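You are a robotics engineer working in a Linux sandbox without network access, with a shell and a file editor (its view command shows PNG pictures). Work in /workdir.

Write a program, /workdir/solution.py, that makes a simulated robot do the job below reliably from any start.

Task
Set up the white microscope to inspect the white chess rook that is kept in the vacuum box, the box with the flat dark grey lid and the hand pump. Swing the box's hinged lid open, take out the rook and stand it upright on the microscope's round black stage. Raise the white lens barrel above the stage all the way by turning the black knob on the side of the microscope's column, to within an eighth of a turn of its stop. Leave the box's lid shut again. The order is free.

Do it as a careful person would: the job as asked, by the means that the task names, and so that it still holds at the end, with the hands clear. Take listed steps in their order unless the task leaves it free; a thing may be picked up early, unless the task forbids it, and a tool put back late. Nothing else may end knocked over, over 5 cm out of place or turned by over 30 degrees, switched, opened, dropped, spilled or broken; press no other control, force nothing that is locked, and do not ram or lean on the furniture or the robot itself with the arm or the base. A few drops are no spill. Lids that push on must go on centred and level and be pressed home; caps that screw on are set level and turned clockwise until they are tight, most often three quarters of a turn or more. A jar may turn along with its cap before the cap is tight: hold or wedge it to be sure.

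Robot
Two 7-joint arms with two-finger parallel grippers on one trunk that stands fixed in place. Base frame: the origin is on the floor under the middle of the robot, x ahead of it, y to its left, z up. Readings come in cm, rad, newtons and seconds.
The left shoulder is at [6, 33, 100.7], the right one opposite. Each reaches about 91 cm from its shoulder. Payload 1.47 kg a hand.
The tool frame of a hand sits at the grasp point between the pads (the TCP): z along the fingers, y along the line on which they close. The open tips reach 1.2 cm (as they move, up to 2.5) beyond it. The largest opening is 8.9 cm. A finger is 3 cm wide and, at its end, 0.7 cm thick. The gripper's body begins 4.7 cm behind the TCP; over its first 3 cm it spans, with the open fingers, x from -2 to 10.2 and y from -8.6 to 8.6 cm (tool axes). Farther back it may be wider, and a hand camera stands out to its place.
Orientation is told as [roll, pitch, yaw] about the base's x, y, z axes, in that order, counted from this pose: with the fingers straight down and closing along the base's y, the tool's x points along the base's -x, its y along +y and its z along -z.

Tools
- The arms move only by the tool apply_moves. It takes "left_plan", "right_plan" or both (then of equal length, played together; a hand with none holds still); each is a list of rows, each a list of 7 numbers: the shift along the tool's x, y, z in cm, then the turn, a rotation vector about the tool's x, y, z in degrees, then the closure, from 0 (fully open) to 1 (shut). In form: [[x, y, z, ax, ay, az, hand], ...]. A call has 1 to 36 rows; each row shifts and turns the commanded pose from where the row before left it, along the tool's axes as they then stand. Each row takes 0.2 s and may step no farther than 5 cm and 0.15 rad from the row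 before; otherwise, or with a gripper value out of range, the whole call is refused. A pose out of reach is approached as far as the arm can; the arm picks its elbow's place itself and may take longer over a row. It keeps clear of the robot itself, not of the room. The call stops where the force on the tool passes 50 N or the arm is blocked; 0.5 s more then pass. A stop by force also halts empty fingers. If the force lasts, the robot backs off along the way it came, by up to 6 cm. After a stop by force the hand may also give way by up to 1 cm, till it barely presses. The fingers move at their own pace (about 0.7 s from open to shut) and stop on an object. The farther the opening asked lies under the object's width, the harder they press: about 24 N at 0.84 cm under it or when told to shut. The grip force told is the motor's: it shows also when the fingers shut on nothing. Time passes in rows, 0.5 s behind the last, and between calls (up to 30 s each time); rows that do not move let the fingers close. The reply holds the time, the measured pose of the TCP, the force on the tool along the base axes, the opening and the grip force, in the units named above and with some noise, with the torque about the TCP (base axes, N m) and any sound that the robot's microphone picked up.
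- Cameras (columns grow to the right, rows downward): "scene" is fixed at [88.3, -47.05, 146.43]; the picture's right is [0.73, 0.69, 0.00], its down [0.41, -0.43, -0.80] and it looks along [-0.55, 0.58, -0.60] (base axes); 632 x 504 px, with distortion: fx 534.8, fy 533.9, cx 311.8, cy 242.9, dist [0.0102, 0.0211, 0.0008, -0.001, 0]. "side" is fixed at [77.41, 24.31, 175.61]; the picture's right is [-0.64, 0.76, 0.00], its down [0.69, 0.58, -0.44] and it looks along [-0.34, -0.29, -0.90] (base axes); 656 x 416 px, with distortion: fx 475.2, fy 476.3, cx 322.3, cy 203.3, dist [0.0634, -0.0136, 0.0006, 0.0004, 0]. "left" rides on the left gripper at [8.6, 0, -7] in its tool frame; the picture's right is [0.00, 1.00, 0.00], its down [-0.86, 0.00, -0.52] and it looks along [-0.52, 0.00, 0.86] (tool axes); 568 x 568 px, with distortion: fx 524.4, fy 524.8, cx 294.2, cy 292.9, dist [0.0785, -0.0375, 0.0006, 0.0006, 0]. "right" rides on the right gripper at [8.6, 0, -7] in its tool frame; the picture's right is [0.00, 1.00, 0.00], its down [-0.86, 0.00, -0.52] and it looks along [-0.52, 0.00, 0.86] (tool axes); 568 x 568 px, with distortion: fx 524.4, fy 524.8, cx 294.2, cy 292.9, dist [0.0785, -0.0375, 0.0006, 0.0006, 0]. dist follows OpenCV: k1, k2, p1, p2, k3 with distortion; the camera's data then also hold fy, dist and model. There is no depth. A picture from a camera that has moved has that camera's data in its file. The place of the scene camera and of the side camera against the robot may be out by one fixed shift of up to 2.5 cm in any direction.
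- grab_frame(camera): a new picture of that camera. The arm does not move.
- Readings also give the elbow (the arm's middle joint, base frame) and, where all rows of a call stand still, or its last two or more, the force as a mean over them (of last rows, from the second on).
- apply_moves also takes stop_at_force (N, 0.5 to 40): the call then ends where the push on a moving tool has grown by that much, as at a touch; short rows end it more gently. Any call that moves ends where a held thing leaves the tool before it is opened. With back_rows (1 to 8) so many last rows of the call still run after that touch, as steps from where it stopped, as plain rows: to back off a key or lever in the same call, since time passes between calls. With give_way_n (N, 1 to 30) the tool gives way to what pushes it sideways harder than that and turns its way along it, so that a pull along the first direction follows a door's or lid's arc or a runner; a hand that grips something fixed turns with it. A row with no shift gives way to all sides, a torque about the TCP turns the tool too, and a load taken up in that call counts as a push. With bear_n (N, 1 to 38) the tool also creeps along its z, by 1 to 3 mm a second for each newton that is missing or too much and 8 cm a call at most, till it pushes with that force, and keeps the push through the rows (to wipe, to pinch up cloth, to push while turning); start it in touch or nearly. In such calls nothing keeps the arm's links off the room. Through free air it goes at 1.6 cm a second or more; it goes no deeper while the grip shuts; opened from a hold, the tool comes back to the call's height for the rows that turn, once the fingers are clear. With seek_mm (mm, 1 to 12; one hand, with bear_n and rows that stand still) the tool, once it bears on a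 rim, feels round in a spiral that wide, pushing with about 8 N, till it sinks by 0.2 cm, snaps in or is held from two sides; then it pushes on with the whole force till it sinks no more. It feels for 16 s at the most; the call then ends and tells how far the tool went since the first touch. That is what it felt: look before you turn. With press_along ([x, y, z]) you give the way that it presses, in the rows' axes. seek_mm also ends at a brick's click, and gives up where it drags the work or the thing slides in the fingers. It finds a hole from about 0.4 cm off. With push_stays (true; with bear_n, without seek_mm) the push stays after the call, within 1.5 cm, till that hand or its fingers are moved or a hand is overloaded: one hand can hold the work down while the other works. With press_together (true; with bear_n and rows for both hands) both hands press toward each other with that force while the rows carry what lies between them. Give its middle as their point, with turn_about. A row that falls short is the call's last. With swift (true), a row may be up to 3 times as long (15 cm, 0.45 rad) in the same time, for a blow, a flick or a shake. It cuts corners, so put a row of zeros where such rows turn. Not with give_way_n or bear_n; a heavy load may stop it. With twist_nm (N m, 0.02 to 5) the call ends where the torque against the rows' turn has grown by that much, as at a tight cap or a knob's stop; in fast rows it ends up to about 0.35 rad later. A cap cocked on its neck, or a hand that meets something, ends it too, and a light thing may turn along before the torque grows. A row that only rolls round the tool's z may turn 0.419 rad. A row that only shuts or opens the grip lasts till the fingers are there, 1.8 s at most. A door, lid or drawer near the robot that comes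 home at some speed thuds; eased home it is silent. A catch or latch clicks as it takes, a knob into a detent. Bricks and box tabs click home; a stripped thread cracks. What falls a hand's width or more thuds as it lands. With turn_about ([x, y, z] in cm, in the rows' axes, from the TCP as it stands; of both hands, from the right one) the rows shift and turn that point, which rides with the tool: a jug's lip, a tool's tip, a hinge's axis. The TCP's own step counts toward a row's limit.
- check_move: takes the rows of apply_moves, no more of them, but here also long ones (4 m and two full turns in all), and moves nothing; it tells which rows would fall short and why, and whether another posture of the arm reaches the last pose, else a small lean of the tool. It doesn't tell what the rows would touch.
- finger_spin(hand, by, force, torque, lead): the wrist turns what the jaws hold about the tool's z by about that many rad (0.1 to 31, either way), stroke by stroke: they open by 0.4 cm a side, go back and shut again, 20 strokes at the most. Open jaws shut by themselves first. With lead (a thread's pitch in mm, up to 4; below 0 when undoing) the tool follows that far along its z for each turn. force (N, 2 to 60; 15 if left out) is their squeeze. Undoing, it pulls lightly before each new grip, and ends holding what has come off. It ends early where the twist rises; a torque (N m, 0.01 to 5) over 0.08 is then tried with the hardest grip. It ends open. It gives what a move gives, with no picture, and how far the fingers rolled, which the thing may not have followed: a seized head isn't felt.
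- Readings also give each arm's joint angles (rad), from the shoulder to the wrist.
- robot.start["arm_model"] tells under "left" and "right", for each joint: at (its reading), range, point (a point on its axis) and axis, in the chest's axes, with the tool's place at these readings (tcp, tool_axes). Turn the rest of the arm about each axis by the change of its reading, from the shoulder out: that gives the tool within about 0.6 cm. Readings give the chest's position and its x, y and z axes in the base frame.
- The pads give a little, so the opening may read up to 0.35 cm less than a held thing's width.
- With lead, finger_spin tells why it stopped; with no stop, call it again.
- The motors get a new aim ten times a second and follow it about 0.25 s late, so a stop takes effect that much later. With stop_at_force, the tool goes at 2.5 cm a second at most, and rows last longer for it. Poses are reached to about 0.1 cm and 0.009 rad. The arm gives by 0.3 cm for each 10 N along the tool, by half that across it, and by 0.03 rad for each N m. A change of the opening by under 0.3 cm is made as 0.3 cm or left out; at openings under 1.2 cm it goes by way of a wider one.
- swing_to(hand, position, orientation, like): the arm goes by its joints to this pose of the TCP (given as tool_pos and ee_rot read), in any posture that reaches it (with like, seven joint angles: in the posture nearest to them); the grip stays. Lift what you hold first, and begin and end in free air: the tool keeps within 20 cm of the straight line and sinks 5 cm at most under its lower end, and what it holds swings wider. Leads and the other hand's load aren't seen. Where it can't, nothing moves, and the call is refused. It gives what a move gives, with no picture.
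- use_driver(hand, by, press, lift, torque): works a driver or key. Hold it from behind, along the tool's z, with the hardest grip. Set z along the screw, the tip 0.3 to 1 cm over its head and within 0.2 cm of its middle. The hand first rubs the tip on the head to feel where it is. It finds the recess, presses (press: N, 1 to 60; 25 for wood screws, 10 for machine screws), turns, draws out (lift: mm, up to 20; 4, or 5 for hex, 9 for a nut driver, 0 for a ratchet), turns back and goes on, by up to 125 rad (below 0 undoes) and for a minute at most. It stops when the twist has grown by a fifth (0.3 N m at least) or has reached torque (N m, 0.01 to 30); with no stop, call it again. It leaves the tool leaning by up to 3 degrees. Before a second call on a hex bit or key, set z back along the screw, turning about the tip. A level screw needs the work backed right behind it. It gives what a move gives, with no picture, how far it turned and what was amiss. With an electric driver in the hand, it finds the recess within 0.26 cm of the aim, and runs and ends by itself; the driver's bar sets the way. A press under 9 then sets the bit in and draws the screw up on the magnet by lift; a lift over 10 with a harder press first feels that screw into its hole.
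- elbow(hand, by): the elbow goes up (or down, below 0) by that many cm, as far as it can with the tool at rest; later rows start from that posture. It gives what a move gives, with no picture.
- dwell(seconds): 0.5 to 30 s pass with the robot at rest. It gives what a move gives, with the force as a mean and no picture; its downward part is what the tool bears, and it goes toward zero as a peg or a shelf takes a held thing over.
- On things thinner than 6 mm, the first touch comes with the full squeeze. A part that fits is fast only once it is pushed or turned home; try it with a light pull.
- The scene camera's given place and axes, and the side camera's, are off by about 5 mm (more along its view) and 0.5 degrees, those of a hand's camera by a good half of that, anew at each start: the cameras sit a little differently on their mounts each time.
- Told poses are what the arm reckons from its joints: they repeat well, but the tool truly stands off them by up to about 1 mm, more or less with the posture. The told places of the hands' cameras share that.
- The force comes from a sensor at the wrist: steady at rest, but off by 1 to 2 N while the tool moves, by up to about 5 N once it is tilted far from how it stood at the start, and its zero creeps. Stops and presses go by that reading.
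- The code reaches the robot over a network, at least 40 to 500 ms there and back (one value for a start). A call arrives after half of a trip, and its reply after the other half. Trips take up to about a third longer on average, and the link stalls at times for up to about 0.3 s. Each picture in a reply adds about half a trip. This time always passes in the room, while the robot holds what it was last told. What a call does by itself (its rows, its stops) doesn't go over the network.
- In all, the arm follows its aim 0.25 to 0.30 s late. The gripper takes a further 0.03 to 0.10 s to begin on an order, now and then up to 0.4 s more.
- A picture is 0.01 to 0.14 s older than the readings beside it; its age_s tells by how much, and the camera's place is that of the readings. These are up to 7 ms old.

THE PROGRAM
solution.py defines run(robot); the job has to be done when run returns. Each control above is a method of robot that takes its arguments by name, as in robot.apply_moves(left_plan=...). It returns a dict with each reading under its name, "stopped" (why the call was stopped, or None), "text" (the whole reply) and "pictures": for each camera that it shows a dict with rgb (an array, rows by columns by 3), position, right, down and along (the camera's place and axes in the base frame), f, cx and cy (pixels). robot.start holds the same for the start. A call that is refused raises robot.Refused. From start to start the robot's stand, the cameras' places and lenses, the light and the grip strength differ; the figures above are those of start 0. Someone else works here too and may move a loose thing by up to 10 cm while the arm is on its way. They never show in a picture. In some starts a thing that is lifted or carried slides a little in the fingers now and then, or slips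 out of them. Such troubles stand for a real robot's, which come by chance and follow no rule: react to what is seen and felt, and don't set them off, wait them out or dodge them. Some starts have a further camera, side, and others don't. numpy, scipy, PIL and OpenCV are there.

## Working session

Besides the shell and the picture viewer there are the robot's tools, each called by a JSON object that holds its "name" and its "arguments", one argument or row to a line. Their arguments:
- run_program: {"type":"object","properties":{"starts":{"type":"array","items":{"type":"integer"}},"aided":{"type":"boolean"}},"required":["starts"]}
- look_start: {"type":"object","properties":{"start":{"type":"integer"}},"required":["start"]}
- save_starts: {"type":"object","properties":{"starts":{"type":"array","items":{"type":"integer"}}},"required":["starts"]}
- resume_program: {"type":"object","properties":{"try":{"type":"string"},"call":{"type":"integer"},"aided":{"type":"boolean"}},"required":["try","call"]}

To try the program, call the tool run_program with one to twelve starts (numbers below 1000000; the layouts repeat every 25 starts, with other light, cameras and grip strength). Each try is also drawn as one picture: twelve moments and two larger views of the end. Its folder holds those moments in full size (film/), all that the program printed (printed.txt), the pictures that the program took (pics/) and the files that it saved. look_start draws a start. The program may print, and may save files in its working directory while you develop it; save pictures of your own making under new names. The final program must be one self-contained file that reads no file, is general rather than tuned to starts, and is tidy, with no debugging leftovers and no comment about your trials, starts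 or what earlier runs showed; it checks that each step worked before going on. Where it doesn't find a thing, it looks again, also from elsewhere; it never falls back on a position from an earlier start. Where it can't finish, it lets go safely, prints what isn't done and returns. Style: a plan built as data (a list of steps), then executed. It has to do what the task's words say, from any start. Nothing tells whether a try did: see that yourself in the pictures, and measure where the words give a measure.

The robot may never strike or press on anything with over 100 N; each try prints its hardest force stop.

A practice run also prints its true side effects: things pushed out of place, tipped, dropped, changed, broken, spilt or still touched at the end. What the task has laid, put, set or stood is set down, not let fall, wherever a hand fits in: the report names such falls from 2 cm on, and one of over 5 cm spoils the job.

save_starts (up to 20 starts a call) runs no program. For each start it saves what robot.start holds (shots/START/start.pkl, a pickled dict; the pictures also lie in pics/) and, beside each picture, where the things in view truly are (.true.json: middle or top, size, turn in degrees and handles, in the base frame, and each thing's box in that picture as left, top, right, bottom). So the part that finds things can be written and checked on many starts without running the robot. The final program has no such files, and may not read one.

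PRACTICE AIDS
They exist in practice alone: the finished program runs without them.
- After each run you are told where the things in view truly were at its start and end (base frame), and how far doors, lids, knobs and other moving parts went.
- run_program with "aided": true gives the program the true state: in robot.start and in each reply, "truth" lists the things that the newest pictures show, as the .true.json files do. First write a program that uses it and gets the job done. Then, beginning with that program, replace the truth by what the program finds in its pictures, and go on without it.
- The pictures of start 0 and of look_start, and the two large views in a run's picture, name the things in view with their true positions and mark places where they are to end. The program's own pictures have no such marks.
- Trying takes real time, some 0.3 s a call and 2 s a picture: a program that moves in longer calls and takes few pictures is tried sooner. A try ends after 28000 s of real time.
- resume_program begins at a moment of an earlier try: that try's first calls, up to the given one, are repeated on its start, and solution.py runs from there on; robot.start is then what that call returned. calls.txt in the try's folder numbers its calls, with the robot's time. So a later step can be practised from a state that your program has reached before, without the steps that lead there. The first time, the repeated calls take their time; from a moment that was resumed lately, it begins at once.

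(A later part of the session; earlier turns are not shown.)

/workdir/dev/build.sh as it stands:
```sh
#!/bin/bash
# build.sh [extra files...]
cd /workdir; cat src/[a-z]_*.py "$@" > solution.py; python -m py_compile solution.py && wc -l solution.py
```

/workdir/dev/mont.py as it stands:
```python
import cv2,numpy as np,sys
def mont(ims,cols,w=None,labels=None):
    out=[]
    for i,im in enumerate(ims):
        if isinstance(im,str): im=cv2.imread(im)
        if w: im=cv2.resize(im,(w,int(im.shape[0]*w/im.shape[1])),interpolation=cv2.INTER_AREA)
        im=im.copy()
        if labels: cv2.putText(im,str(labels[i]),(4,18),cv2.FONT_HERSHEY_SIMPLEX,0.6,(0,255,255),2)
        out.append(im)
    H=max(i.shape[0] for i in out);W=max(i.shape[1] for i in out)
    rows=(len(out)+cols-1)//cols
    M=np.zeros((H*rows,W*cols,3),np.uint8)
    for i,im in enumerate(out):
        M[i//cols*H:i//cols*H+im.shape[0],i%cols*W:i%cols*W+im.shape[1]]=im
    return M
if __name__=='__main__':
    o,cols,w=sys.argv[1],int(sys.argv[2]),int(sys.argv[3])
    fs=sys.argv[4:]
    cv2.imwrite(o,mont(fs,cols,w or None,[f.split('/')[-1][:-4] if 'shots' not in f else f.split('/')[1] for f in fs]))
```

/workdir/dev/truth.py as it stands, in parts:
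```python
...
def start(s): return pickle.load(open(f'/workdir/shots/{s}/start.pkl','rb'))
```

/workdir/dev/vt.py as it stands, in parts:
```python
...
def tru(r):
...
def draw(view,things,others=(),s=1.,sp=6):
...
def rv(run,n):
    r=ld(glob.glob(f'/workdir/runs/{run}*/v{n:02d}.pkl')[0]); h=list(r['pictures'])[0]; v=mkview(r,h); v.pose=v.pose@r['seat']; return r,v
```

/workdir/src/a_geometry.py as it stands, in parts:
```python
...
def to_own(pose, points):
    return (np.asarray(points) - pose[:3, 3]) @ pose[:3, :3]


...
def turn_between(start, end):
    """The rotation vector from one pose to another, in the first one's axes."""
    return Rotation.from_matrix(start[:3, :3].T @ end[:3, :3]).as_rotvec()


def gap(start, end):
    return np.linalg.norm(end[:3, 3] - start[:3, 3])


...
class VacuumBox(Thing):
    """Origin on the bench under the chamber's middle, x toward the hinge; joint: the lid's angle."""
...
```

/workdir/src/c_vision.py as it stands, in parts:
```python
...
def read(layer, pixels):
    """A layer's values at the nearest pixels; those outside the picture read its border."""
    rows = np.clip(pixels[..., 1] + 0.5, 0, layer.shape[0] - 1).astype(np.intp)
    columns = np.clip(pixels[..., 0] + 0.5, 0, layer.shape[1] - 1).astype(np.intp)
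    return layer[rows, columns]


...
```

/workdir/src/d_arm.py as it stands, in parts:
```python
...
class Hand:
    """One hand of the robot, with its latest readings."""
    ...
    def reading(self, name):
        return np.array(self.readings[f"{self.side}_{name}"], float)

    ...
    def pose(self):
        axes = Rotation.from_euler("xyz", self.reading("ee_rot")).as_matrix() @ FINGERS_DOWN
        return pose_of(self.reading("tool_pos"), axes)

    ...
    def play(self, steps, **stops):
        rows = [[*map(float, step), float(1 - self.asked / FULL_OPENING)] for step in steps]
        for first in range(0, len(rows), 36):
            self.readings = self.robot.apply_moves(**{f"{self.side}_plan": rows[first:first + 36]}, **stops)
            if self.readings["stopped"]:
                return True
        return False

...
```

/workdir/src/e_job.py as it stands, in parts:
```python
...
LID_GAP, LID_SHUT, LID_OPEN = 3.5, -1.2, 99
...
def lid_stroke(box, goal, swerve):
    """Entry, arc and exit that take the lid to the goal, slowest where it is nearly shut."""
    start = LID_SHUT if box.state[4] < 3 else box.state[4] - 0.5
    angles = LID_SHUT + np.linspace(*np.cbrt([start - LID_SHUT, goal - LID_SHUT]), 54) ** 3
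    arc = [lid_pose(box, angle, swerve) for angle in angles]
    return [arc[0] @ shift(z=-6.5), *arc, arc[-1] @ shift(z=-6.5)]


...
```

{"name": "run_program", "arguments": {
  "starts": [10,11,12,13,14,15,16,17],
  "aided": true
}}

```text
start 10: the program ran to its end; ended at 259 s after 131 calls; force stops 0; side effects: none; picture: runs/015_start10/film.png
truly, at the start (base frame, cm): vacuum box lid middle [58.8, -27.5, 84.7], turned to -0.0 degrees (shut 0.0, open 100.0); microscope stage top [47.5, 20.0, 77.0], turned -90.0 degrees; microscope focus knob middle [58.0, 15.3, 89.0], turned to 300.0 degrees (shut 0.0, open 300.0); microscope head middle [49.2, 20.0, 88.6], slid to 3.6 (shut 0.0, open 3.7)
truly, at the end (base frame, cm): vacuum box lid middle [58.8, -27.5, 84.7], turned to -0.0 degrees (shut 0.0, open 100.0); resin rook middle [47.5, 20.1, 79.6], turned -43.0 degrees; microscope stage top [47.5, 20.0, 77.0], turned -90.0 degrees; microscope focus knob middle [58.0, 15.3, 89.0], turned to 2.0 degrees (shut 0.0, open 300.0); microscope head middle [49.2, 20.0, 92.2], slid to 0.02 (shut 0.0, open 3.7); microscope middle [49.0, 20.0, 92.7], turned -90.0 degrees; microscope power switch middle [39.9, 12.8, 78.3], turned to -24.0 degrees (shut -24.0, open 24.0); microscope cord middle [65.4, 10.8, 74.9]; microscope plug middle [75.0, 12.0, 75.3], turned -90.0 degrees; insert press power switch middle [83.4, -7.8, 79.5], turned to -24.0 degrees (shut -24.0, open 24.0); white test lead middle [65.1, 27.4, 74.3]; insert press handle middle [90.3, -1.0, 95.7], slid to -0.0 (shut 0.0, open 6.2); green test lead middle [72.1, 27.4, 74.3]; vacuum box middle [59.0, -31.0, 80.5], turned -90.0 degrees; insert press middle [91.0, -1.0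, 88.5], turned -90.0 degrees; white lead first plug middle [67.2, 39.8, 74.6], turned 0.0 degrees
truly, parts that move: vacuum box lid turns from 0 (shut) to 100 (open) degrees: -0 at the start, -0 to 99 on the way, -0 at the end; microscope focus knob turns from 0 (shut) to 300 (open) degrees: 300 at the start, 2 to 300 on the way, 2 at the end; microscope head slides from 0 (shut) to 37 (open) mm: 36 at the start, 0.2 to 36 on the way, 0.2 at the end; microscope power switch turns from -24 (shut) to 24 (open) degrees: -24 at the start, -24 to -24 on the way, -24 at the end; insert press power switch turns from -24 (shut) to 24 (open) degrees: -24 at the start, -24 to -24 on the way, -24 at the end; insert press handle slides from 0 (shut) to 62 (open) mm: -0 at the start, -0 to -0 on the way, -0 at the end; white lead first plug latch tab turns from 0 (shut) to 7 (open) degrees: -0 at the start, -0 to -0 on the way, -0 at the end; white lead second plug latch tab turns from 0 (shut) to 7 (open) degrees: -0 at the start, -0 to -0 on the way, -0 at the end
Could not take the rook from above: the rook is not between the fingers.
Done: the barrel is up, the rook stands on the stage and the lid is shut.

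start 11: the program ran to its end; ended at 240 s after 116 calls; force stops 0; side effects: none; picture: runs/015_start11/film.png
truly, at the start (base frame, cm): vacuum box lid middle [63.8, -22.5, 84.7], turned to -0.0 degrees (shut 0.0, open 100.0); resin rook middle [64.0, -22.5, 78.2], turned -90.0 degrees; microscope stage top [52.5, 25.0, 77.0], turned -90.0 degrees; microscope focus knob middle [63.0, 20.3, 89.0], turned to 300.0 degrees (shut 0.0, open 300.0)
truly, at the end (base frame, cm): vacuum box lid middle [63.8, -22.5, 84.7], turned to -0.0 degrees (shut 0.0, open 100.0); resin rook middle [52.6, 25.1, 79.6], turned -36.0 degrees; microscope stage top [52.5, 25.0, 77.0], turned -90.0 degrees; microscope focus knob middle [63.0, 20.3, 89.0], turned to 2.7 degrees (shut 0.0, open 300.0); microscope head middle [54.2, 25.0, 92.2], slid to 0.03 (shut 0.0, open 3.7); microscope middle [54.0, 25.0, 92.7], turned -90.0 degrees; microscope power switch middle [44.9, 17.8, 78.3], turned to -24.0 degrees (shut -24.0, open 24.0); microscope cord middle [70.4, 15.8, 74.9]; microscope plug middle [80.0, 17.0, 75.3], turned -90.0 degrees; insert press power switch middle [88.4, -2.8, 79.5], turned to -24.0 degrees (shut -24.0, open 24.0); white test lead middle [70.1, 32.4, 74.3]; insert press handle middle [95.3, 4.0, 95.7], slid to -0.0 (shut 0.0, open 6.2); green test lead middle [77.1, 32.4, 74.3]; vacuum box middle [64.1, -26.0, 80.5], turned -90.0 degrees; insert press middle [96.0, 4.0, 88.5], turned -90.0 degrees; white lead first plug middle [72.2, 44.8, 74.6], turned 0.0 degrees
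truly, parts that move: vacuum box lid turns from 0 (shut) to 100 (open) degrees: -0 at the start, -0 to 98.9 on the way, -0 at the end; microscope focus knob turns from 0 (shut) to 300 (open) degrees: 300 at the start, 2.5 to 300 on the way, 2.7 at the end; microscope head slides from 0 (shut) to 37 (open) mm: 36 at the start, 0.3 to 36 on the way, 0.3 at the end; microscope power switch turns from -24 (shut) to 24 (open) degrees: -24 at the start, -24 to -24 on the way, -24 at the end; insert press power switch turns from -24 (shut) to 24 (open) degrees: -24 at the start, -24 to -24 on the way, -24 at the end; insert press handle slides from 0 (shut) to 62 (open) mm: -0 at the start, -0 to -0 on the way, -0 at the end; white lead first plug latch tab turns from 0 (shut) to 7 (open) degrees: -0 at the start, -0 to -0 on the way, -0 at the end; white lead second plug latch tab turns from 0 (shut) to 7 (open) degrees: -0 at the start, -0 to -0 on the way, -0 at the end
      play53  t223 p[ 50.1  -21.28  85.88] w3.48 F[ 0.1 -0.4 -0.3] q[ 0.4  -0.01  0.03  2.59 -1.86  0.62  0.68] armroom 5.6  ['heard: thud']
Done: the barrel is up, the rook stands on the stage and the lid is shut.

start 12: the program ran to its end; ended at 273 s after 126 calls; force stops 0; side effects: none; picture: runs/015_start12/film.png
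truly, at the start (base frame, cm): vacuum box lid middle [63.8, -27.5, 84.7], turned to -0.0 degrees (shut 0.0, open 100.0); resin rook middle [64.0, -27.5, 78.2], turned -90.0 degrees; microscope stage top [52.5, 20.0, 77.0], turned -90.0 degrees; microscope focus knob middle [63.0, 15.3, 89.0], turned to 300.0 degrees (shut 0.0, open 300.0)
truly, at the end (base frame, cm): vacuum box lid middle [63.8, -27.5, 84.7], turned to -0.0 degrees (shut 0.0, open 100.0); resin rook middle [52.6, 19.9, 79.6], turned -49.0 degrees; microscope stage top [52.5, 20.0, 77.0], turned -90.0 degrees; microscope focus knob middle [63.1, 15.3, 89.0], turned to 3.3 degrees (shut 0.0, open 300.0); microscope head middle [54.3, 20.0, 92.2], slid to 0.04 (shut 0.0, open 3.7); microscope middle [54.0, 20.0, 92.7], turned -90.0 degrees; microscope cord middle [70.4, 10.9, 74.9]; microscope power switch middle [45.0, 12.8, 78.3], turned to -24.0 degrees (shut -24.0, open 24.0); microscope plug middle [80.0, 12.0, 75.3], turned -90.0 degrees; insert press power switch middle [88.4, -7.8, 79.5], turned to -24.0 degrees (shut -24.0, open 24.0); white test lead middle [70.1, 27.4, 74.3]; insert press handle middle [95.3, -1.0, 95.7], slid to -0.0 (shut 0.0, open 6.2); green test lead middle [77.1, 27.4, 74.3]; vacuum box middle [64.0, -31.0, 80.5], turned -90.0 degrees; insert press middle [96.0, -1.0, 88.5], turned -90.0 degrees; white lead first plug middle [72.2, 39.8, 74.6], turned 0.0 degrees
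truly, parts that move: vacuum box lid turns from 0 (shut) to 100 (open) degrees: -0 at the start, -0 to 100 on the way, -0 at the end; microscope focus knob turns from 0 (shut) to 300 (open) degrees: 300 at the start, 3.1 to 300 on the way, 3.3 at the end; microscope head slides from 0 (shut) to 37 (open) mm: 36 at the start, 0.4 to 36 on the way, 0.4 at the end; microscope power switch turns from -24 (shut) to 24 (open) degrees: -24 at the start, -24 to -24 on the way, -24 at the end; insert press power switch turns from -24 (shut) to 24 (open) degrees: -24 at the start, -24 to -24 on the way, -24 at the end; insert press handle slides from 0 (shut) to 62 (open) mm: -0 at the start, -0 to -0 on the way, -0 at the end; white lead first plug latch tab turns from 0 (shut) to 7 (open) degrees: -0 at the start, -0 to -0 on the way, -0 at the end; white lead second plug latch tab turns from 0 (shut) to 7 (open) degrees: -0 at the start, -0 to -0 on the way, -0 at the end
Could not take the rook by its flank: the rook is not where it was.
Done: the barrel is up, the rook stands on the stage and the lid is shut.

start 13: the program ran to its end; ended at 257 s after 116 calls; force stops 0; side effects: none; picture: runs/015_start13/film.png
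truly, at the start (base frame, cm): vacuum box lid middle [63.8, -22.5, 84.7], turned to -0.0 degrees (shut 0.0, open 100.0); resin rook middle [64.0, -22.5, 78.2], turned -90.0 degrees; microscope stage top [52.5, 25.0, 77.0], turned -90.0 degrees; microscope focus knob middle [63.0, 20.3, 89.0], turned to 300.0 degrees (shut 0.0, open 300.0)
truly, at the end (base frame, cm): vacuum box lid middle [63.8, -22.5, 84.7], turned to -0.0 degrees (shut 0.0, open 100.0); resin rook middle [52.6, 25.1, 79.6], turned -36.0 degrees; microscope stage top [52.5, 25.0, 77.0], turned -90.0 degrees; microscope focus knob middle [63.0, 20.3, 89.0], turned to 3.9 degrees (shut 0.0, open 300.0); microscope head middle [54.2, 25.0, 92.2], slid to 0.05 (shut 0.0, open 3.7); microscope middle [54.0, 25.0, 92.7], turned -90.0 degrees; microscope power switch middle [44.9, 17.8, 78.3], turned to -24.0 degrees (shut -24.0, open 24.0); microscope cord middle [70.4, 15.8, 74.9]; microscope plug middle [80.0, 17.0, 75.3], turned -90.0 degrees; insert press power switch middle [88.4, -2.8, 79.5], turned to -24.0 degrees (shut -24.0, open 24.0); white test lead middle [70.1, 32.4, 74.3]; insert press handle middle [95.3, 4.0, 95.7], slid to -0.0 (shut 0.0, open 6.2); green test lead middle [77.1, 32.4, 74.3]; vacuum box middle [64.0, -26.0, 80.5], turned -90.0 degrees; insert press middle [96.0, 4.0, 88.5], turned -90.0 degrees; white lead first plug middle [72.2, 44.8, 74.6], turned 0.0 degrees
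truly, parts that move: vacuum box lid turns from 0 (shut) to 100 (open) degrees: -0 at the start, -0 to 100 on the way, -0 at the end; microscope focus knob turns from 0 (shut) to 300 (open) degrees: 300 at the start, 3.8 to 300 on the way, 3.9 at the end; microscope head slides from 0 (shut) to 37 (open) mm: 36 at the start, 0.5 to 36 on the way, 0.5 at the end; microscope power switch turns from -24 (shut) to 24 (open) degrees: -24 at the start, -24 to -24 on the way, -24 at the end; insert press power switch turns from -24 (shut) to 24 (open) degrees: -24 at the start, -24 to -24 on the way, -24 at the end; insert press handle slides from 0 (shut) to 62 (open) mm: -0 at the start, -0 to -0 on the way, -0 at the end; white lead first plug latch tab turns from 0 (shut) to 7 (open) degrees: -0 at the start, -0 to -0 on the way, -0 at the end; white lead second plug latch tab turns from 0 (shut) to 7 (open) degrees: -0 at the start, -0 to -0 on the way, -0 at the end
Done: the barrel is up, the rook stands on the stage and the lid is shut.

start 14: the program ran to its end; ended at 247 s after 116 calls; force stops 0; side effects: none; picture: runs/015_start14/film.png
truly, at the start (base frame, cm): vacuum box lid middle [63.8, -27.5, 84.7], turned to -0.0 degrees (shut 0.0, open 100.0); resin rook middle [64.0, -27.5, 78.2], turned -90.0 degrees; microscope stage top [52.5, 20.0, 77.0], turned -90.0 degrees; microscope focus knob middle [63.0, 15.3, 89.0], turned to 300.0 degrees (shut 0.0, open 300.0)
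truly, at the end (base frame, cm): vacuum box lid middle [63.8, -27.5, 84.7], turned to -0.0 degrees (shut 0.0, open 100.0); resin rook middle [52.5, 20.1, 79.6], turned -35.0 degrees; microscope stage top [52.5, 20.0, 77.0], turned -90.0 degrees; microscope focus knob middle [63.0, 15.3, 89.0], turned to 1.8 degrees (shut 0.0, open 300.0); microscope head middle [54.2, 20.0, 92.2], slid to 0.02 (shut 0.0, open 3.7); microscope middle [54.0, 20.0, 92.7], turned -90.0 degrees; microscope power switch middle [44.9, 12.8, 78.3], turned to -24.0 degrees (shut -24.0, open 24.0); microscope cord middle [70.4, 10.8, 74.9]; microscope plug middle [80.0, 12.0, 75.3], turned -90.0 degrees; insert press power switch middle [88.4, -7.8, 79.5], turned to -24.0 degrees (shut -24.0, open 24.0); white test lead middle [70.1, 27.4, 74.3]; insert press handle middle [95.3, -1.0, 95.7], slid to -0.0 (shut 0.0, open 6.2); green test lead middle [77.1, 27.4, 74.3]; vacuum box middle [64.0, -31.0, 80.5], turned -90.0 degrees; insert press middle [96.0, -1.0, 88.5], turned -90.0 degrees; white lead first plug middle [72.2, 39.8, 74.6], turned 0.0 degrees
truly, parts that move: vacuum box lid turns from 0 (shut) to 100 (open) degrees: -0 at the start, -0 to 99.9 on the way, -0 at the end; microscope focus knob turns from 0 (shut) to 300 (open) degrees: 300 at the start, 1.7 to 300 on the way, 1.8 at the end; microscope head slides from 0 (shut) to 37 (open) mm: 36 at the start, 0.2 to 36 on the way, 0.2 at the end; microscope power switch turns from -24 (shut) to 24 (open) degrees: -24 at the start, -24 to -24 on the way, -24 at the end; insert press power switch turns from -24 (shut) to 24 (open) degrees: -24 at the start, -24 to -24 on the way, -24 at the end; insert press handle slides from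 0 (shut) to 62 (open) mm: -0 at the start, -0 to -0 on the way, -0 at the end; white lead first plug latch tab turns from 0 (shut) to 7 (open) degrees: -0 at the start, -0 to -0 on the way, -0 at the end; white lead second plug latch tab turns from 0 (shut) to 7 (open) degrees: -0 at the start, -0 to -0 on the way, -0 at the end
Done: the barrel is up, the rook stands on the stage and the lid is shut.

start 15: the program ran to its end; ended at 226 s after 116 calls; force stops 0; side effects: none; picture: runs/015_start15/film.png
truly, at the start (base frame, cm): vacuum box lid middle [63.8, -22.5, 84.7], turned to -0.0 degrees (shut 0.0, open 100.0); resin rook middle [64.0, -22.5, 78.2], turned -90.0 degrees; microscope stage top [52.5, 25.0, 77.0], turned -90.0 degrees; microscope focus knob middle [63.0, 20.3, 89.0], turned to 300.0 degrees (shut 0.0, open 300.0); microscope head middle [54.2, 25.0, 88.6], slid to 3.6 (shut 0.0, open 3.7); microscope power switch middle [44.9, 17.8, 78.3], turned to -24.0 degrees (shut -24.0, open 24.0); microscope middle [54.0, 25.0, 92.7], turned -90.0 degrees
truly, at the end (base frame, cm): vacuum box lid middle [63.8, -22.5, 84.7], turned to -0.0 degrees (shut 0.0, open 100.0); resin rook middle [52.6, 25.0, 79.6], turned -36.0 degrees; microscope stage top [52.5, 25.0, 77.0], turned -90.0 degrees; microscope focus knob middle [63.0, 20.3, 89.0], turned to 3.0 degrees (shut 0.0, open 300.0); microscope head middle [54.2, 25.0, 92.2], slid to 0.04 (shut 0.0, open 3.7); microscope middle [54.0, 25.0, 92.7], turned -90.0 degrees; microscope power switch middle [44.9, 17.8, 78.3], turned to -24.0 degrees (shut -24.0, open 24.0); microscope cord middle [70.4, 15.8, 74.9]; microscope plug middle [80.0, 17.0, 75.3], turned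 -90.0 degrees; insert press power switch middle [88.4, -2.8, 79.5], turned to -24.0 degrees (shut -24.0, open 24.0); white test lead middle [70.1, 32.4, 74.3]; insert press handle middle [95.3, 4.0, 95.7], slid to -0.0 (shut 0.0, open 6.2); green test lead middle [77.1, 32.4, 74.3]; vacuum box middle [64.0, -26.0, 80.5], turned -90.0 degrees; insert press middle [96.0, 4.0, 88.5], turned -90.0 degrees
truly, parts that move: vacuum box lid turns from 0 (shut) to 100 (open) degrees: -0 at the start, -0 to 99.8 on the way, -0 at the end; microscope focus knob turns from 0 (shut) to 300 (open) degrees: 300 at the start, 3 to 300 on the way, 3 at the end; microscope head slides from 0 (shut) to 37 (open) mm: 36 at the start, 0.4 to 36 on the way, 0.4 at the end; microscope power switch turns from -24 (shut) to 24 (open) degrees: -24 at the start, -24 to -24 on the way, -24 at the end; insert press power switch turns from -24 (shut) to 24 (open) degrees: -24 at the start, -24 to -24 on the way, -24 at the end; insert press handle slides from 0 (shut) to 62 (open) mm: -0 at the start, -0 to -0 on the way, -0 at the end; white lead first plug latch tab turns from 0 (shut) to 7 (open) degrees: -0 at the start, -0 to -0 on the way, -0 at the end; white lead second plug latch tab turns from 0 (shut) to 7 (open) degrees: -0 at the start, -0 to -0 on the way, -0 at the end
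Done: the barrel is up, the rook stands on the stage and the lid is shut.

start 16: the program ran to its end; ended at 289 s after 131 calls; force stops 0; side effects: rook white tipped; picture: runs/015_start16/film.png
truly, at the start (base frame, cm): vacuum box lid middle [63.8, -27.5, 84.7], turned to -0.0 degrees (shut 0.0, open 100.0); resin rook middle [64.0, -27.5, 78.2], turned -90.0 degrees; microscope stage top [52.5, 20.0, 77.0], turned -90.0 degrees; microscope focus knob middle [63.0, 15.3, 89.0], turned to 300.0 degrees (shut 0.0, open 300.0)
truly, at the end (base frame, cm): vacuum box lid middle [63.8, -27.5, 84.7], turned to -0.0 degrees (shut 0.0, open 100.0); resin rook middle [81.8, -2.1, 75.6], turned -155.0 degrees; microscope stage top [52.5, 20.0, 77.0], turned -90.0 degrees; microscope focus knob middle [63.0, 15.3, 89.0], turned to 2.2 degrees (shut 0.0, open 300.0); vacuum box vent button middle [55.5, -43.7, 79.4], slid to -0.0 (shut 0.0, open 0.3); vacuum pump handle middle [71.0, -44.0, 90.0], slid to -0.0 (shut 0.0, open 7.0); vacuum box middle [64.1, -31.0, 80.5], turned -90.0 degrees
truly, parts that move: vacuum box lid turns from 0 (shut) to 100 (open) degrees: -0 at the start, -0 to 99.9 on the way, -0 at the end; microscope focus knob turns from 0 (shut) to 300 (open) degrees: 300 at the start, 2.1 to 300 on the way, 2.2 at the end; microscope head slides from 0 (shut) to 37 (open) mm: 36 at the start, 0.2 to 36 on the way, 0.3 at the end; microscope power switch turns from -24 (shut) to 24 (open) degrees: -24 at the start, -24 to -24 on the way, -24 at the end; insert press power switch turns from -24 (shut) to 24 (open) degrees: -24 at the start, -24 to -24 on the way, -24 at the end; insert press handle slides from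 0 (shut) to 62 (open) mm: -0 at the start, -0 to -0 on the way, -0 at the end; white lead first plug latch tab turns from 0 (shut) to 7 (open) degrees: -0 at the start, -0 to -0 on the way, -0 at the end; white lead second plug latch tab turns from 0 (shut) to 7 (open) degrees: -0 at the start, -0 to -0 on the way, -0 at the end
      play8  t135 p[ 64.03 -27.52  90.42] w0.00 F[0.2 0.8 0.7] q[ 0.05  0.43  0.05  1.65 -0.03  1.06 -1.72] armroom 9.7 stopped in row 8 (right hand): the held thing left the tool; the commanded pose is now
Could not take the rook from above: the hand did not get where it should (stopped in row 8 (right hand): the held thing left the tool; the commanded pose is now the measured one).
      play8  t169 p[ 63.93 -27.74  91.66] w0.40 F[-0.1  0.4  0. ] q[ 0.03  0.41  0.07  1.64 -0.03  1.09 -1.73] armroom 9.9 stopped in row 8 (right hand): the held thing left the tool; the commanded pose is 
Could not take the rook from above: the hand did not get where it should (stopped in row 8 (right hand): the held thing left the tool; the commanded pose is now the measured one).
      swing dq0.02 t206 p[ 60.76 -10.82  92.72] w0.00 F[-0.2  0.8  0.3] q[ 0.31  0.45  0.1   1.56 -0.06  1.15 -1.67] armroom 5.0 stopped (right hand): the held thing left the tool; the commanded pose is now
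Could not set the rook on the bench: the hand did not get where it should (stopped (right hand): the held thing left the tool; the commanded pose is now the measured one).
Could not take the rook from above: there is no room for the fingers at the rook.
Could not take the rook from above: there is no room for the fingers at the rook.
Could not take the rook from above: there is no room for the fingers at the rook.
Could not take the rook from above: there is no room for the fingers at the rook.
Could not take the rook from above: there is no room for the fingers at the rook.
Could not take the rook from above: there is no room for the fingers at the rook.
Could not take the rook from above: there is no room for the fingers at the rook.
Giving up: cannot take the rook from above.
Not done: the rook is not on the stage

start 17: the program ran to its end; ended at 227 s after 116 calls; force stops 0; side effects: none; picture: runs/015_start17/film.png
truly, at the start (base frame, cm): vacuum box lid middle [63.8, -22.5, 84.7], turned to -0.0 degrees (shut 0.0, open 100.0); resin rook middle [64.0, -22.5, 78.2], turned -90.0 degrees; microscope stage top [52.5, 25.0, 77.0], turned -90.0 degrees; microscope focus knob middle [63.0, 20.3, 89.0], turned to 300.0 degrees (shut 0.0, open 300.0)
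truly, at the end (base frame, cm): vacuum box lid middle [63.8, -22.5, 84.7], turned to -0.0 degrees (shut 0.0, open 100.0); resin rook middle [52.4, 25.2, 79.6], turned -36.0 degrees; microscope stage top [52.5, 25.0, 77.0], turned -90.0 degrees; microscope focus knob middle [63.0, 20.3, 89.0], turned to 3.0 degrees (shut 0.0, open 300.0); microscope head middle [54.2, 25.0, 92.2], slid to 0.04 (shut 0.0, open 3.7); microscope middle [54.0, 25.0, 92.7], turned -90.0 degrees; microscope power switch middle [44.9, 17.8, 78.3], turned to -24.0 degrees (shut -24.0, open 24.0); microscope cord middle [70.4, 15.8, 74.9]; microscope plug middle [80.0, 17.0, 75.3], turned -90.0 degrees; insert press power switch middle [88.4, -2.8, 79.5], turned to -24.0 degrees (shut -24.0, open 24.0); white test lead middle [70.1, 32.4, 74.3]; insert press handle middle [95.3, 4.0, 95.7], slid to -0.0 (shut 0.0, open 6.2); green test lead middle [77.1, 32.4, 74.3]; vacuum box middle [64.0, -26.0, 80.5], turned -90.0 degrees; insert press middle [96.0, 4.0, 88.5], turned -90.0 degrees
truly, parts that move: vacuum box lid turns from 0 (shut) to 100 (open) degrees: -0 at the start, -0 to 99.2 on the way, -0 at the end; microscope focus knob turns from 0 (shut) to 300 (open) degrees: 300 at the start, 2.9 to 300 on the way, 3 at the end; microscope head slides from 0 (shut) to 37 (open) mm: 36 at the start, 0.3 to 36 on the way, 0.4 at the end; microscope power switch turns from -24 (shut) to 24 (open) degrees: -24 at the start, -24 to -24 on the way, -24 at the end; insert press power switch turns from -24 (shut) to 24 (open) degrees: -24 at the start, -24 to -24 on the way, -24 at the end; insert press handle slides from 0 (shut) to 62 (open) mm: -0 at the start, -0 to -0 on the way, -0 at the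 end; white lead first plug latch tab turns from 0 (shut) to 7 (open) degrees: -0 at the start, -0 to -0 on the way, -0 at the end; white lead second plug latch tab turns from 0 (shut) to 7 (open) degrees: -0 at the start, -0 to -0 on the way, -0 at the end
Done: the barrel is up, the rook stands on the stage and the lid is shut.
```

```bash
cd /workdir; python dev/summ.py 015; awk '/>> find the rook/{f=1} f' runs/015_start16/moves.txt | grep -v "^cpu" | sed -E 's/ q\[[^]]*\]//' | cut -c1-175 | head -62
```

```text
015_start10 mic 0.9 [0.1, 0.0, 0.0, 0.0, 0.0] box 0.79 [0.1, 0.2, 0.0, 0.4, 1.6] inhand [0.1, 0.1, 0.1, 1.0] cpu 48
    rook .99/.86 .94/.85 .97/.82 .94/.87 .94/.83 .91/.93 .77/.79 .75/.74
015_start11 mic 0.9 [0.1, 0.0, 0.0, 0.2, 0.0] box 0.78 [0.1, 0.3, 0.0, 0.6, 1.7] inhand [0.1, 0.1, 0.1, 1.0] cpu 38
    rook .99/.82 .94/.85 .89/.86 .91/.91 .76/.75 .73/.74
015_start12 mic 0.87 [0.1, 0.0, 0.0, 0.5, 0.0] box 0.75 [0.4, 0.3, 0.0, 0.5, 1.6] inhand [0.1, 0.1, 0.1, 1.0] cpu 49
    rook .00/.85 .94/.84 .92/.82 v15:None .82/.77 .94/.93 .73/.73 .73/.74
015_start13 mic 0.94 [0.0, 0.1, 0.0, 0.1, 0.0] box 0.78 [0.1, 0.2, 0.0, 0.4, 1.6] inhand [0.2, 0.1, 0.2, 1.0] cpu 37
    rook .99/.84 .94/.86 .91/.85 .92/.95 .76/.78 .73/.75
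015_start14 mic 0.91 [0.1, 0.1, 0.1, 0.3, 0.0] box 0.81 [0.1, 0.2, 0.1, 0.3, 2.1] inhand [0.2, 0.1, 0.1, 1.0] cpu 39
    rook .99/.82 .93/.85 .83/.81 .94/.92 .78/.76 .71/.74
015_start15 mic 0.94 [0.0, 0.2, 0.0, 0.1, 0.0] box 0.81 [0.1, 0.2, 0.0, 0.3, 1.2] inhand [0.2, 0.1, 0.2, 1.0] cpu 37
    rook .97/.82 .93/.84 .82/.73(e0.4) .92/.92 .78/.79 .73/.74
015_start16 mic 0.92 [0.1, 0.0, 0.0, 0.1, 0.0] box 0.79 [0.1, 0.3, 0.0, 0.3, 1.5] inhand [2.3, 18.8, 14.7, 90.0] cpu 64
    rook .99/.83 .94/.85 .99/.81 .95/.85 .99/.82 .95/.85 v18:None v19:None v20:None .70/.60L(e81.6)
015_start17 mic 0.84 [0.2, 0.2, 0.2, 0.4, 0.0] box 0.75 [0.3, 0.1, 0.2, 0.2, 1.6] inhand [0.3, 0.1, 0.3, 1.0] cpu 41
    rook .99/.85 .94/.83(e0.3) .90/.83(e0.3) .92/.89(e0.3) .75/.75(e0.3) .73/.67(e0.5)
>> find the rook
swing dq0.04 t110 p[ 51.86 -31.85 108.57] w8.88 F[0.5 0.1 0.6] armroom 15.7  
swing dq0.06 t111 p[ 54.44 -31.17 106.1 ] w8.88 F[0.8 0.1 0. ] armroom 13.9  
   v12 rook [ 64.13 -27.46  78.17   0.     0.  ] score 0.99 0.83 true [ 64.1 -27.5  78.2 -90.    0. ]
>> take the rook from above
play2  t118 p[ 54.41 -31.18 106.11] w5.48 F[0.2 0.4 0.2] armroom 13.9  
swing dq0.07 t120 p[ 59.3  -29.98  98.01] w5.48 F[0.4 0.5 0.3] armroom 14.6  
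swing dq0.02 t121 p[ 64.1  -27.47  89.62] w5.48 F[-0.1  0.3 -0.3] armroom 8.9  
   v13 rook [ 64.07 -27.49  78.17   0.     0.  ] score 0.94 0.85 true [ 64.1 -27.5  78.2 -90.    0. ]
play1  t127 p[ 64.08 -27.54  89.5 ] w5.48 F[0.4 0.2 0.3] armroom 9.0  
play9 {'stop_at_force': 8} t131 p[ 64.11 -27.46  80.62] w5.48 F[0.2 0.4 0.4] armroom 2.6  
play2  t133 p[ 64.08 -27.39  80.56] w3.00 F[0.2 0.3 0.4] armroom 2.5  
play8  t135 p[ 64.03 -27.52  90.42] w0.00 F[0.2 0.8 0.7] armroom 9.7 stopped in row 8 (right hand): the held thing left the tool; the commanded pose is now the  inhand [-0.18 
play3  t136 p[ 64.01 -27.53  90.41] w0.00 F[0.4 0.7 0.5] armroom 9.7   inhand [-0.2  -0.15  9.81] tilt 0.0
play2  t138 p[ 64.01 -27.54  90.4 ] w4.68 F[0.4 0.9 0.5] armroom 9.2  
play4 {'stop_at_force': 8} t142 p[ 63.97 -27.55  99.37] w4.68 F[-0.1  0.7  0.2] armroom 10.7  
>> find the rook
swing dq0.02 t144 p[ 60.04 -30.19  99.65] w4.68 F[0.  0.6 0.7] armroom 13.8  
swing dq0.01 t145 p[ 57.67 -33.31 101.57] w4.68 F[0.1 0.7 0.8] armroom 8.0  
play2  t146 p[ 57.7  -33.31 101.57] w8.88 F[0.2 0.8 0.8] armroom 8.0  
   v14 rook [ 63.95 -27.69  78.17   0.     0.  ] score 0.99 0.81 true [  63.9  -27.8   78.2 -110.     0. ]
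>> take the rook from above
play2  t153 p[ 57.7  -33.31 101.57] w5.48 F[0.1 0.7 0.7] armroom 8.0  
swing dq0.05 t154 p[ 60.2  -31.13  94.75] w5.48 F[-0.3  0.9  0.2] armroom 10.9  
swing dq0.03 t155 p[ 63.95 -27.73  89.59] w5.48 F[-0.2  0.4  0.4] armroom 9.1  
   v15 rook [ 63.94 -27.73  78.17   0.     0.  ] score 0.95 0.85 true [  63.9  -27.8   78.2 -110.     0. ]
play1  t160 p[ 63.96 -27.7   89.57] w5.48 F[0.1 0.6 0.3] armroom 9.2  
play9 {'stop_at_force': 8} t165 p[ 63.91 -27.72  80.51] w5.48 F[-0.1  0.4  0.6] armroom 2.5  
play2  t166 p[ 63.92 -27.73  80.53] w3.08 F[0.  0.6 0.6] armroom 2.4  
play8  t169 p[ 63.93 -27.74  91.66] w0.40 F[-0.1  0.4  0. ] armroom 9.9 stopped in row 8 (right hand): the held thing left the tool; the commanded pose is now the ['heard: thu
play3  t170 p[ 63.92 -27.73  91.64] w0.00 F[-0.2  0.3  0. ] armroom 9.9   inhand [-0.12 -0.06 11.04] tilt 0.0
play2  t172 p[ 63.92 -27.73  91.64] w4.64 F[-0.2  0.4 -0.1] armroom 9.5  
play4 {'stop_at_force': 8} t176 p[ 63.9  -27.75 100.68] w4.64 F[0.2 0.3 0.3] armroom 11.2  
>> find the rook
swing dq0.03 t178 p[ 60.09 -30.38 100.35] w4.64 F[-0.5  0.9  0.4] armroom 14.0  
swing dq0.01 t179 p[ 57.62 -33.52 101.58] w4.64 F[-0.2  0.5  0.4] armroom 7.8  
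play2  t181 p[ 57.62 -33.55 101.58] w8.88 F[-0.4  0.6  0.3] armroom 7.8  
   v16 rook [ 63.98 -27.77  78.17   0.     0.  ] score 0.99 0.82 true [  63.9  -27.8   78.2 -115.     0. ]
>> take the rook from above
play2  t187 p[ 57.62 -33.56 101.57] w5.48 F[-0.3  0.6  0.3] armroom 7.8  
swing dq0.04 t188 p[ 60.12 -31.26  94.7 ] w5.48 F[0.1 0.7 0.1] armroom 10.6  
swing dq0.02 t189 p[ 64.01 -27.84  89.56] w5.48 F[-0.1  0.3  0.2] armroom 9.0  
   v17 rook [ 63.93 -27.77  78.17   0.     0.  ] score 0.95 0.85 true [  63.9  -27.8   78.2 -115.     0. ]
play1  t194 p[ 63.89 -27.7   89.58] w5.48 F[0.1 0.9 0.6] armroom 9.2  
play10 {'stop_at_force': 8} t198 p[ 63.9  -27.88  80.57] w5.48 F[0.  0.4 0.5] armroom 2.6  
play2  t200 p[ 63.88 -27.85  80.6 ] w3.04 F[0.  0.6 0.6] armroom 2.5  
play8  t202 p[ 63.99 -27.81  91.53] w3.04 F[ 0.4  0.7 -0.4] armroom 9.8   inhand [ 0.03 -0.07  0.03] tilt 1.0
>> set the rook on the bench
swing dq0.02 t206 p[ 60.76 -10.82  92.72] w0.00 F[-0.2  0.8  0.3] armroom 5.0 stopped (right hand): the held thing left the tool; the commanded pose is now the measured ['hear
play3  t208 p[ 60.76 -10.85  92.74] w0.00 F[-0.2  1.   0.3] armroom 5.1   inhand [-2.27 18.84 14.59] tilt 90.0
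play2  t209 p[ 60.76 -10.86  92.73] w4.68 F[-0.4  1.   0.2] armroom 11.4  
play4 {'stop_at_force': 8} t213 p[ 60.8  -10.81 101.72] w4.68 F[ 0.1  1.2 -0.2] armroom 11.4  
>> find the rook
swing dq0.05 t215 p[ 57.96 -13.49 101.39] w4.68 F[0.2 0.9 0.2] armroom 16.1  
swing dq0.06 t216 p[ 56.08 -16.26 102.03] w4.68 F[-0.2  1.1  0.1] armroom 18.3  
play2  t218 p[ 56.09 -16.27 102.03] w8.88 F[-0.3  1.1  0.3] armroom 18.3  
   v18 rook None true [  81.8   -2.1   75.6 -155.    90. ]
swing dq0.02 t224 p[ 55.88 -23.73 104.07] w8.88 F[0.1 1.3 0.2] armroom 18.0  
swing dq0.03 t225 p[ 54.43 -31.1  106.12] w8.88 F[0.1 1.3 0.5] armroom 14.0  
   v19 rook None true [  81.8   -2.1   75.6 -155.    90. ]
swing dq0.00 t231 p[ 53.54 -17.98 105.68] w8.88 F[0.1 0.6 0.3] armroom 21.6  
swing dq0.01 t232 p[ 48.8   -5.27 105.6 ] w8.88 F[0.  1.  0.4] armroom 16.8  
```

View /workdir/runs/015_start16/film.png

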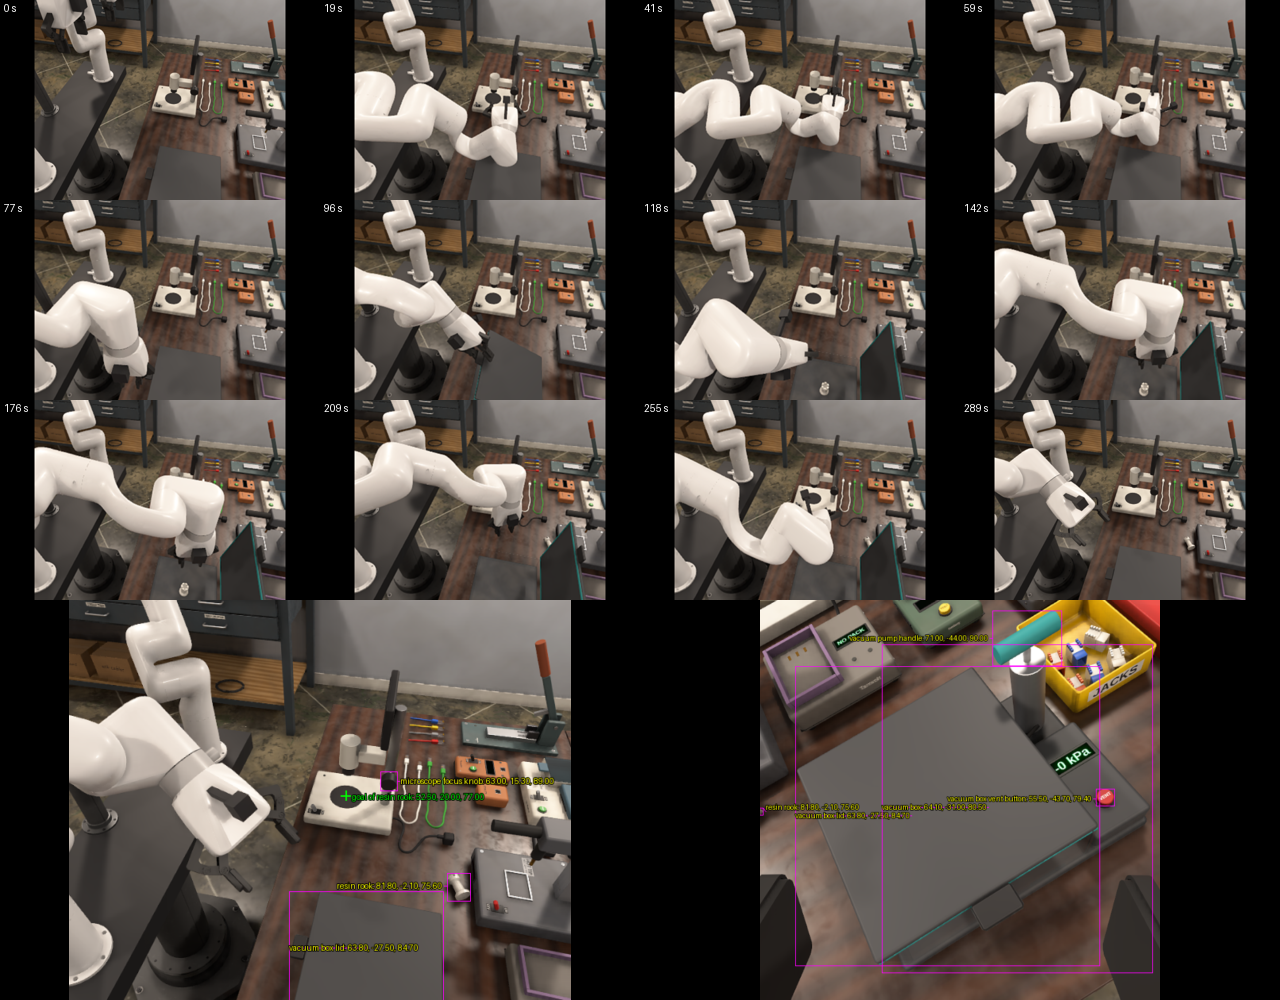

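```bash
cd /workdir; grep "  v1[4-7]" runs/015_start12/moves.txt | cut -c1-130; grep "  v2[0-3]" runs/015_start16/moves.txt | cut -c1-130;  grep -A14 ">> shut the lid" runs/015_start11/moves.txt | grep -v swing| sed -E 's/ q\[[^]]*\]//' | cut -c1-150; grep -A20 ">> shut the lid" runs/015_start11/moves.txt | tail -6 | sed -E 's/ q\[[^]]*\]//' | cut -c1-150
cat > /tmp/a.py <<'E'
exec(open('/workdir/dev/vt.py').read())
ims=[]
for run,n in (('015_start12',15),('015_start13',15),('015_start13',16),('015_start16',18),('015_start16',20),('015_start16',21)):
    r,v=rv(run,n); t=tru(r).get('rook'); ims.append(draw(v,[],s=1))
cv2.imwrite('view/a.png',np.vstack([np.hstack(ims[:3]),np.hstack(ims[3:])]))
E
python /tmp/a.py
```

```text
   v14 rook [52.72  5.03 76.63  0.    0.  ] score 0.92 0.82 true [ 52.6   5.   76.6 -60.    0. ]
   v15 rook None true [ 46.6   4.   76.6 -61.    0. ]
   v16 rook [46.64  4.13 76.63  0.    0.  ] score 0.82 0.77 true [ 46.6   4.   76.6 -61.    0. ]
   v17 rook [46.72  4.1  76.63  0.    0.  ] score 0.94 0.93 true [ 46.6   4.   76.6 -61.    0. ]
   v20 rook None true [  81.8   -2.1   75.6 -155.    90. ]
   v21 rook [ 18.62  49.54  75.52 -11.4   90.  ] score 0.70 0.60 true [  81.8   -2.1   75.6 -155.    90. ]
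   v22 box agree 0.88 err [-0.04  0.01 -0.03  0.12 -0.27]
   v23 box agree 0.80 err [ 0.06  0.3  -0.03 -0.32 -0.67]
>> shut the lid
play2  t197 p[ 49.21 -27.6  110.59] w8.88 F[-0.7 -0.5 -0.5] armroom 17.2  
   v17 box agree 0.89 err [ 0.02  0.01 -0.02 -0.18  0.11]
play2  t199 p[ 49.2  -27.59 110.6 ] w5.48 F[-0.7 -0.6 -0.5] armroom 17.2  
   v18 box agree 0.78 err [ 0.12  0.31 -0.02 -0.56 -0.75]
play1  t206 p[ 76.13 -22.14 115.43] w5.48 F[-0.3 -0.2 -0.3] armroom 13.6  
play5 {'stop_at_force': 8} t209 p[ 79.49 -22.24 109.9 ] w5.48 F[-0.3 -0.5 -0.5] armroom 7.1  
play2  t211 p[ 79.49 -22.25 109.87] w3.48 F[-0.3 -0.4 -0.4] armroom 7.1  
play53  t223 p[ 50.1  -21.28  85.88] w3.48 F[ 0.1 -0.4 -0.3] armroom 5.6  ['heard: thud']
play3  t224 p[ 45.09 -19.59  89.72] w3.48 F[ 0.1 -0.2 -0.4] armroom 11.7  
swing dq0.04 t228 p[ 46.59 -21.6  109.17] w3.48 F[ 0.  -0.7 -0.5] armroom 19.0  
play2  t229 p[ 46.56 -21.63 109.07] w8.84 F[ 0.1 -0.4 -0.3] armroom 19.0  
   v19 box agree 0.92 err [-0.08  0.11 -0.02 -0.35 -1.65]
cpu 1.9
>> look the result over
swing dq0.03 t232 p[ 46.8  -19.97 102.7 ] w8.84 F[ 0.  -0.5  0. ] armroom 18.8  
```

View /workdir/view/a.png

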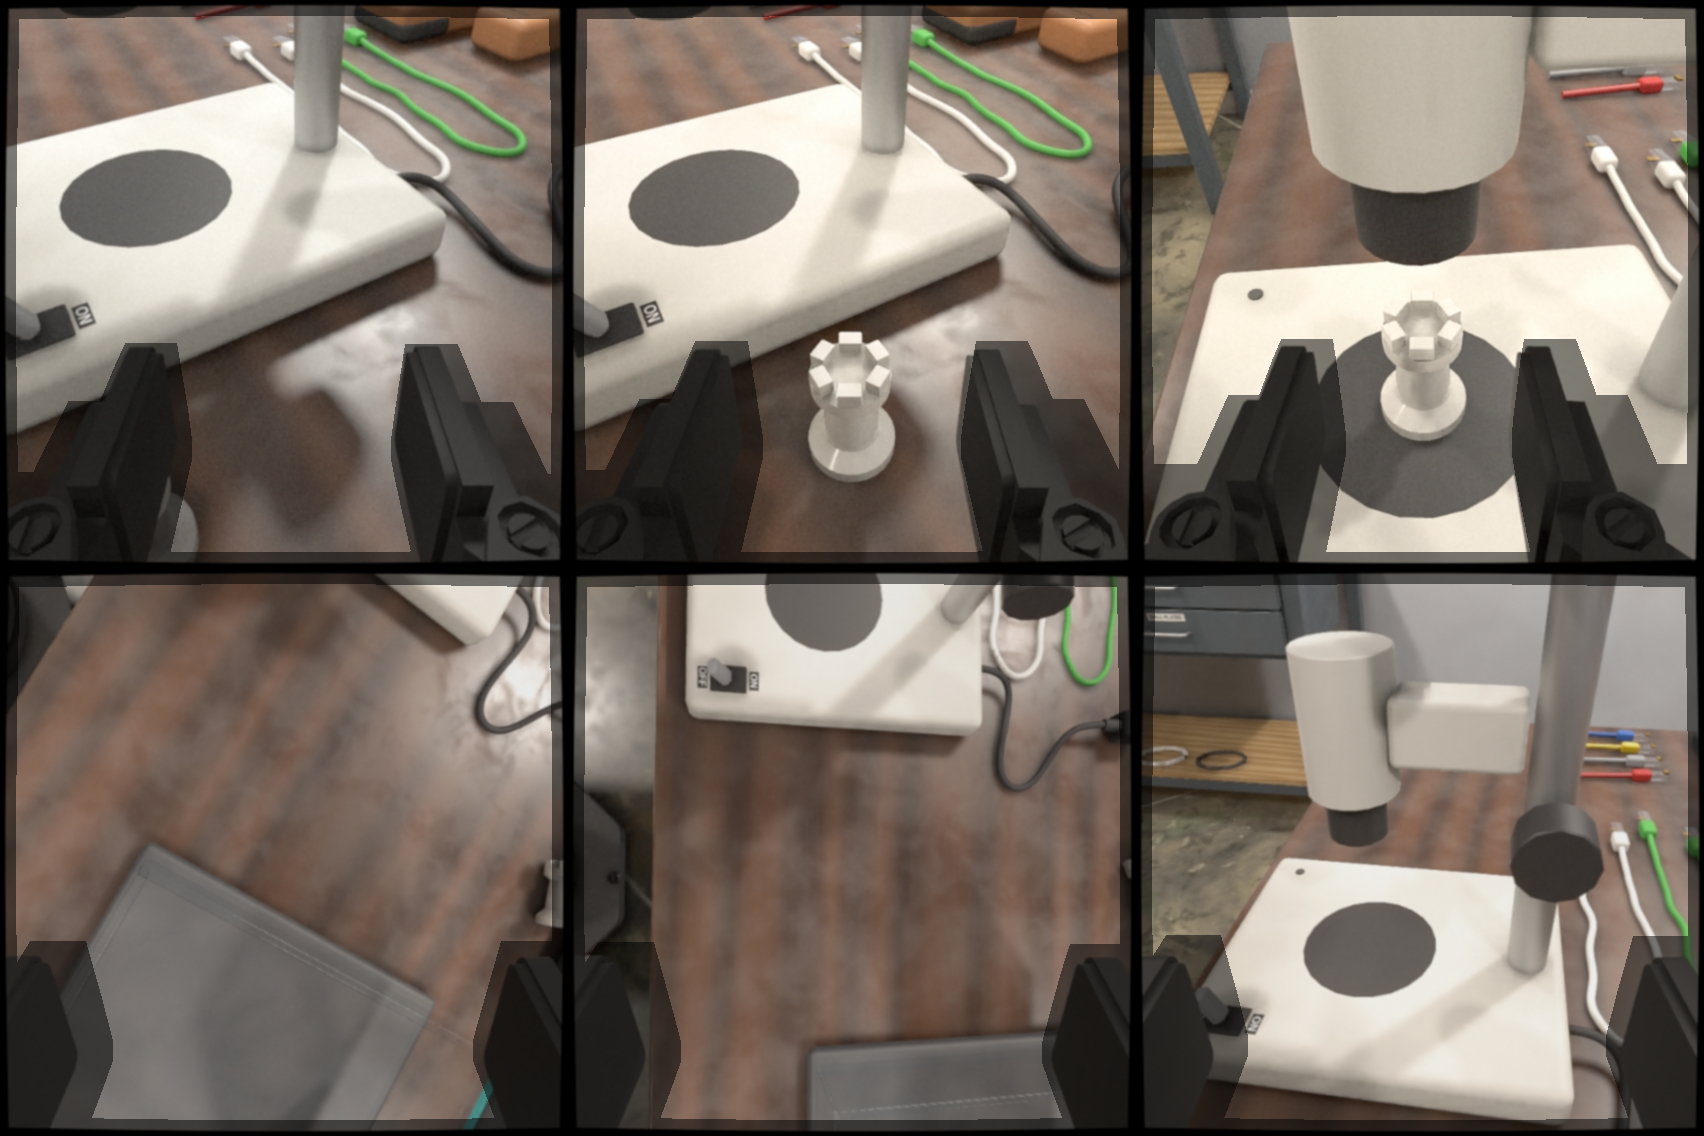

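```bash
cd /workdir; awk '$2>208 && $2<226' runs/015_start11/calls.txt | tr '\n' ';'
cat > /tmp/t.py <<'E'

def run(robot):
    np.set_printoptions(suppress=True,precision=2)
    hand=Hand(robot,'right'); hand.asked=3.5
    box=VacuumBox([64.1+.12,-22.5+.31,73.98,-.56,98.15])
    entry,*arc,_=lid_stroke(box,LID_SHUT,-15)
    angs=LID_SHUT+np.linspace(*np.cbrt([97.65-LID_SHUT,0]),54)**3
    k=int(np.argmin([gap(hand.pose,p) for p in arc]))+1
    print(k,hand.pose[:3,3],arc[k-1][:3,3],[t['now'] for t in robot.start['truth'] if t['name']=='vacuum box lid'],[l for l in robot.start['text'].split('\n') if 'heard' in l])
    for e in list(range(k+1,46))+[54]:
        way=arc[k-1:e]; k=e
        hand.play([(*to_own(a, b[:3, 3]), *np.degrees(turn_between(a, b))) for a, b in zip(way, way[1:])])
        r=hand.readings
        print('%.2f'%angs[e-1],[t['now'] for t in r['truth'] if t['name']=='vacuum box lid'],[l for l in r['text'].split('\n') if 'heard' in l],hand.reading('ft_force'),hand.pose[:3,3]-arc[e-1][:3,3])
E
dev/build.sh /tmp/t.py
```

```text
101 209.2 s apply_moves;102 210.6 s apply_moves;103 218.5 s apply_moves;104 222.6 s apply_moves;105 224.1 s apply_moves;106 225.9 s swing_to;1237 solution.py
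```

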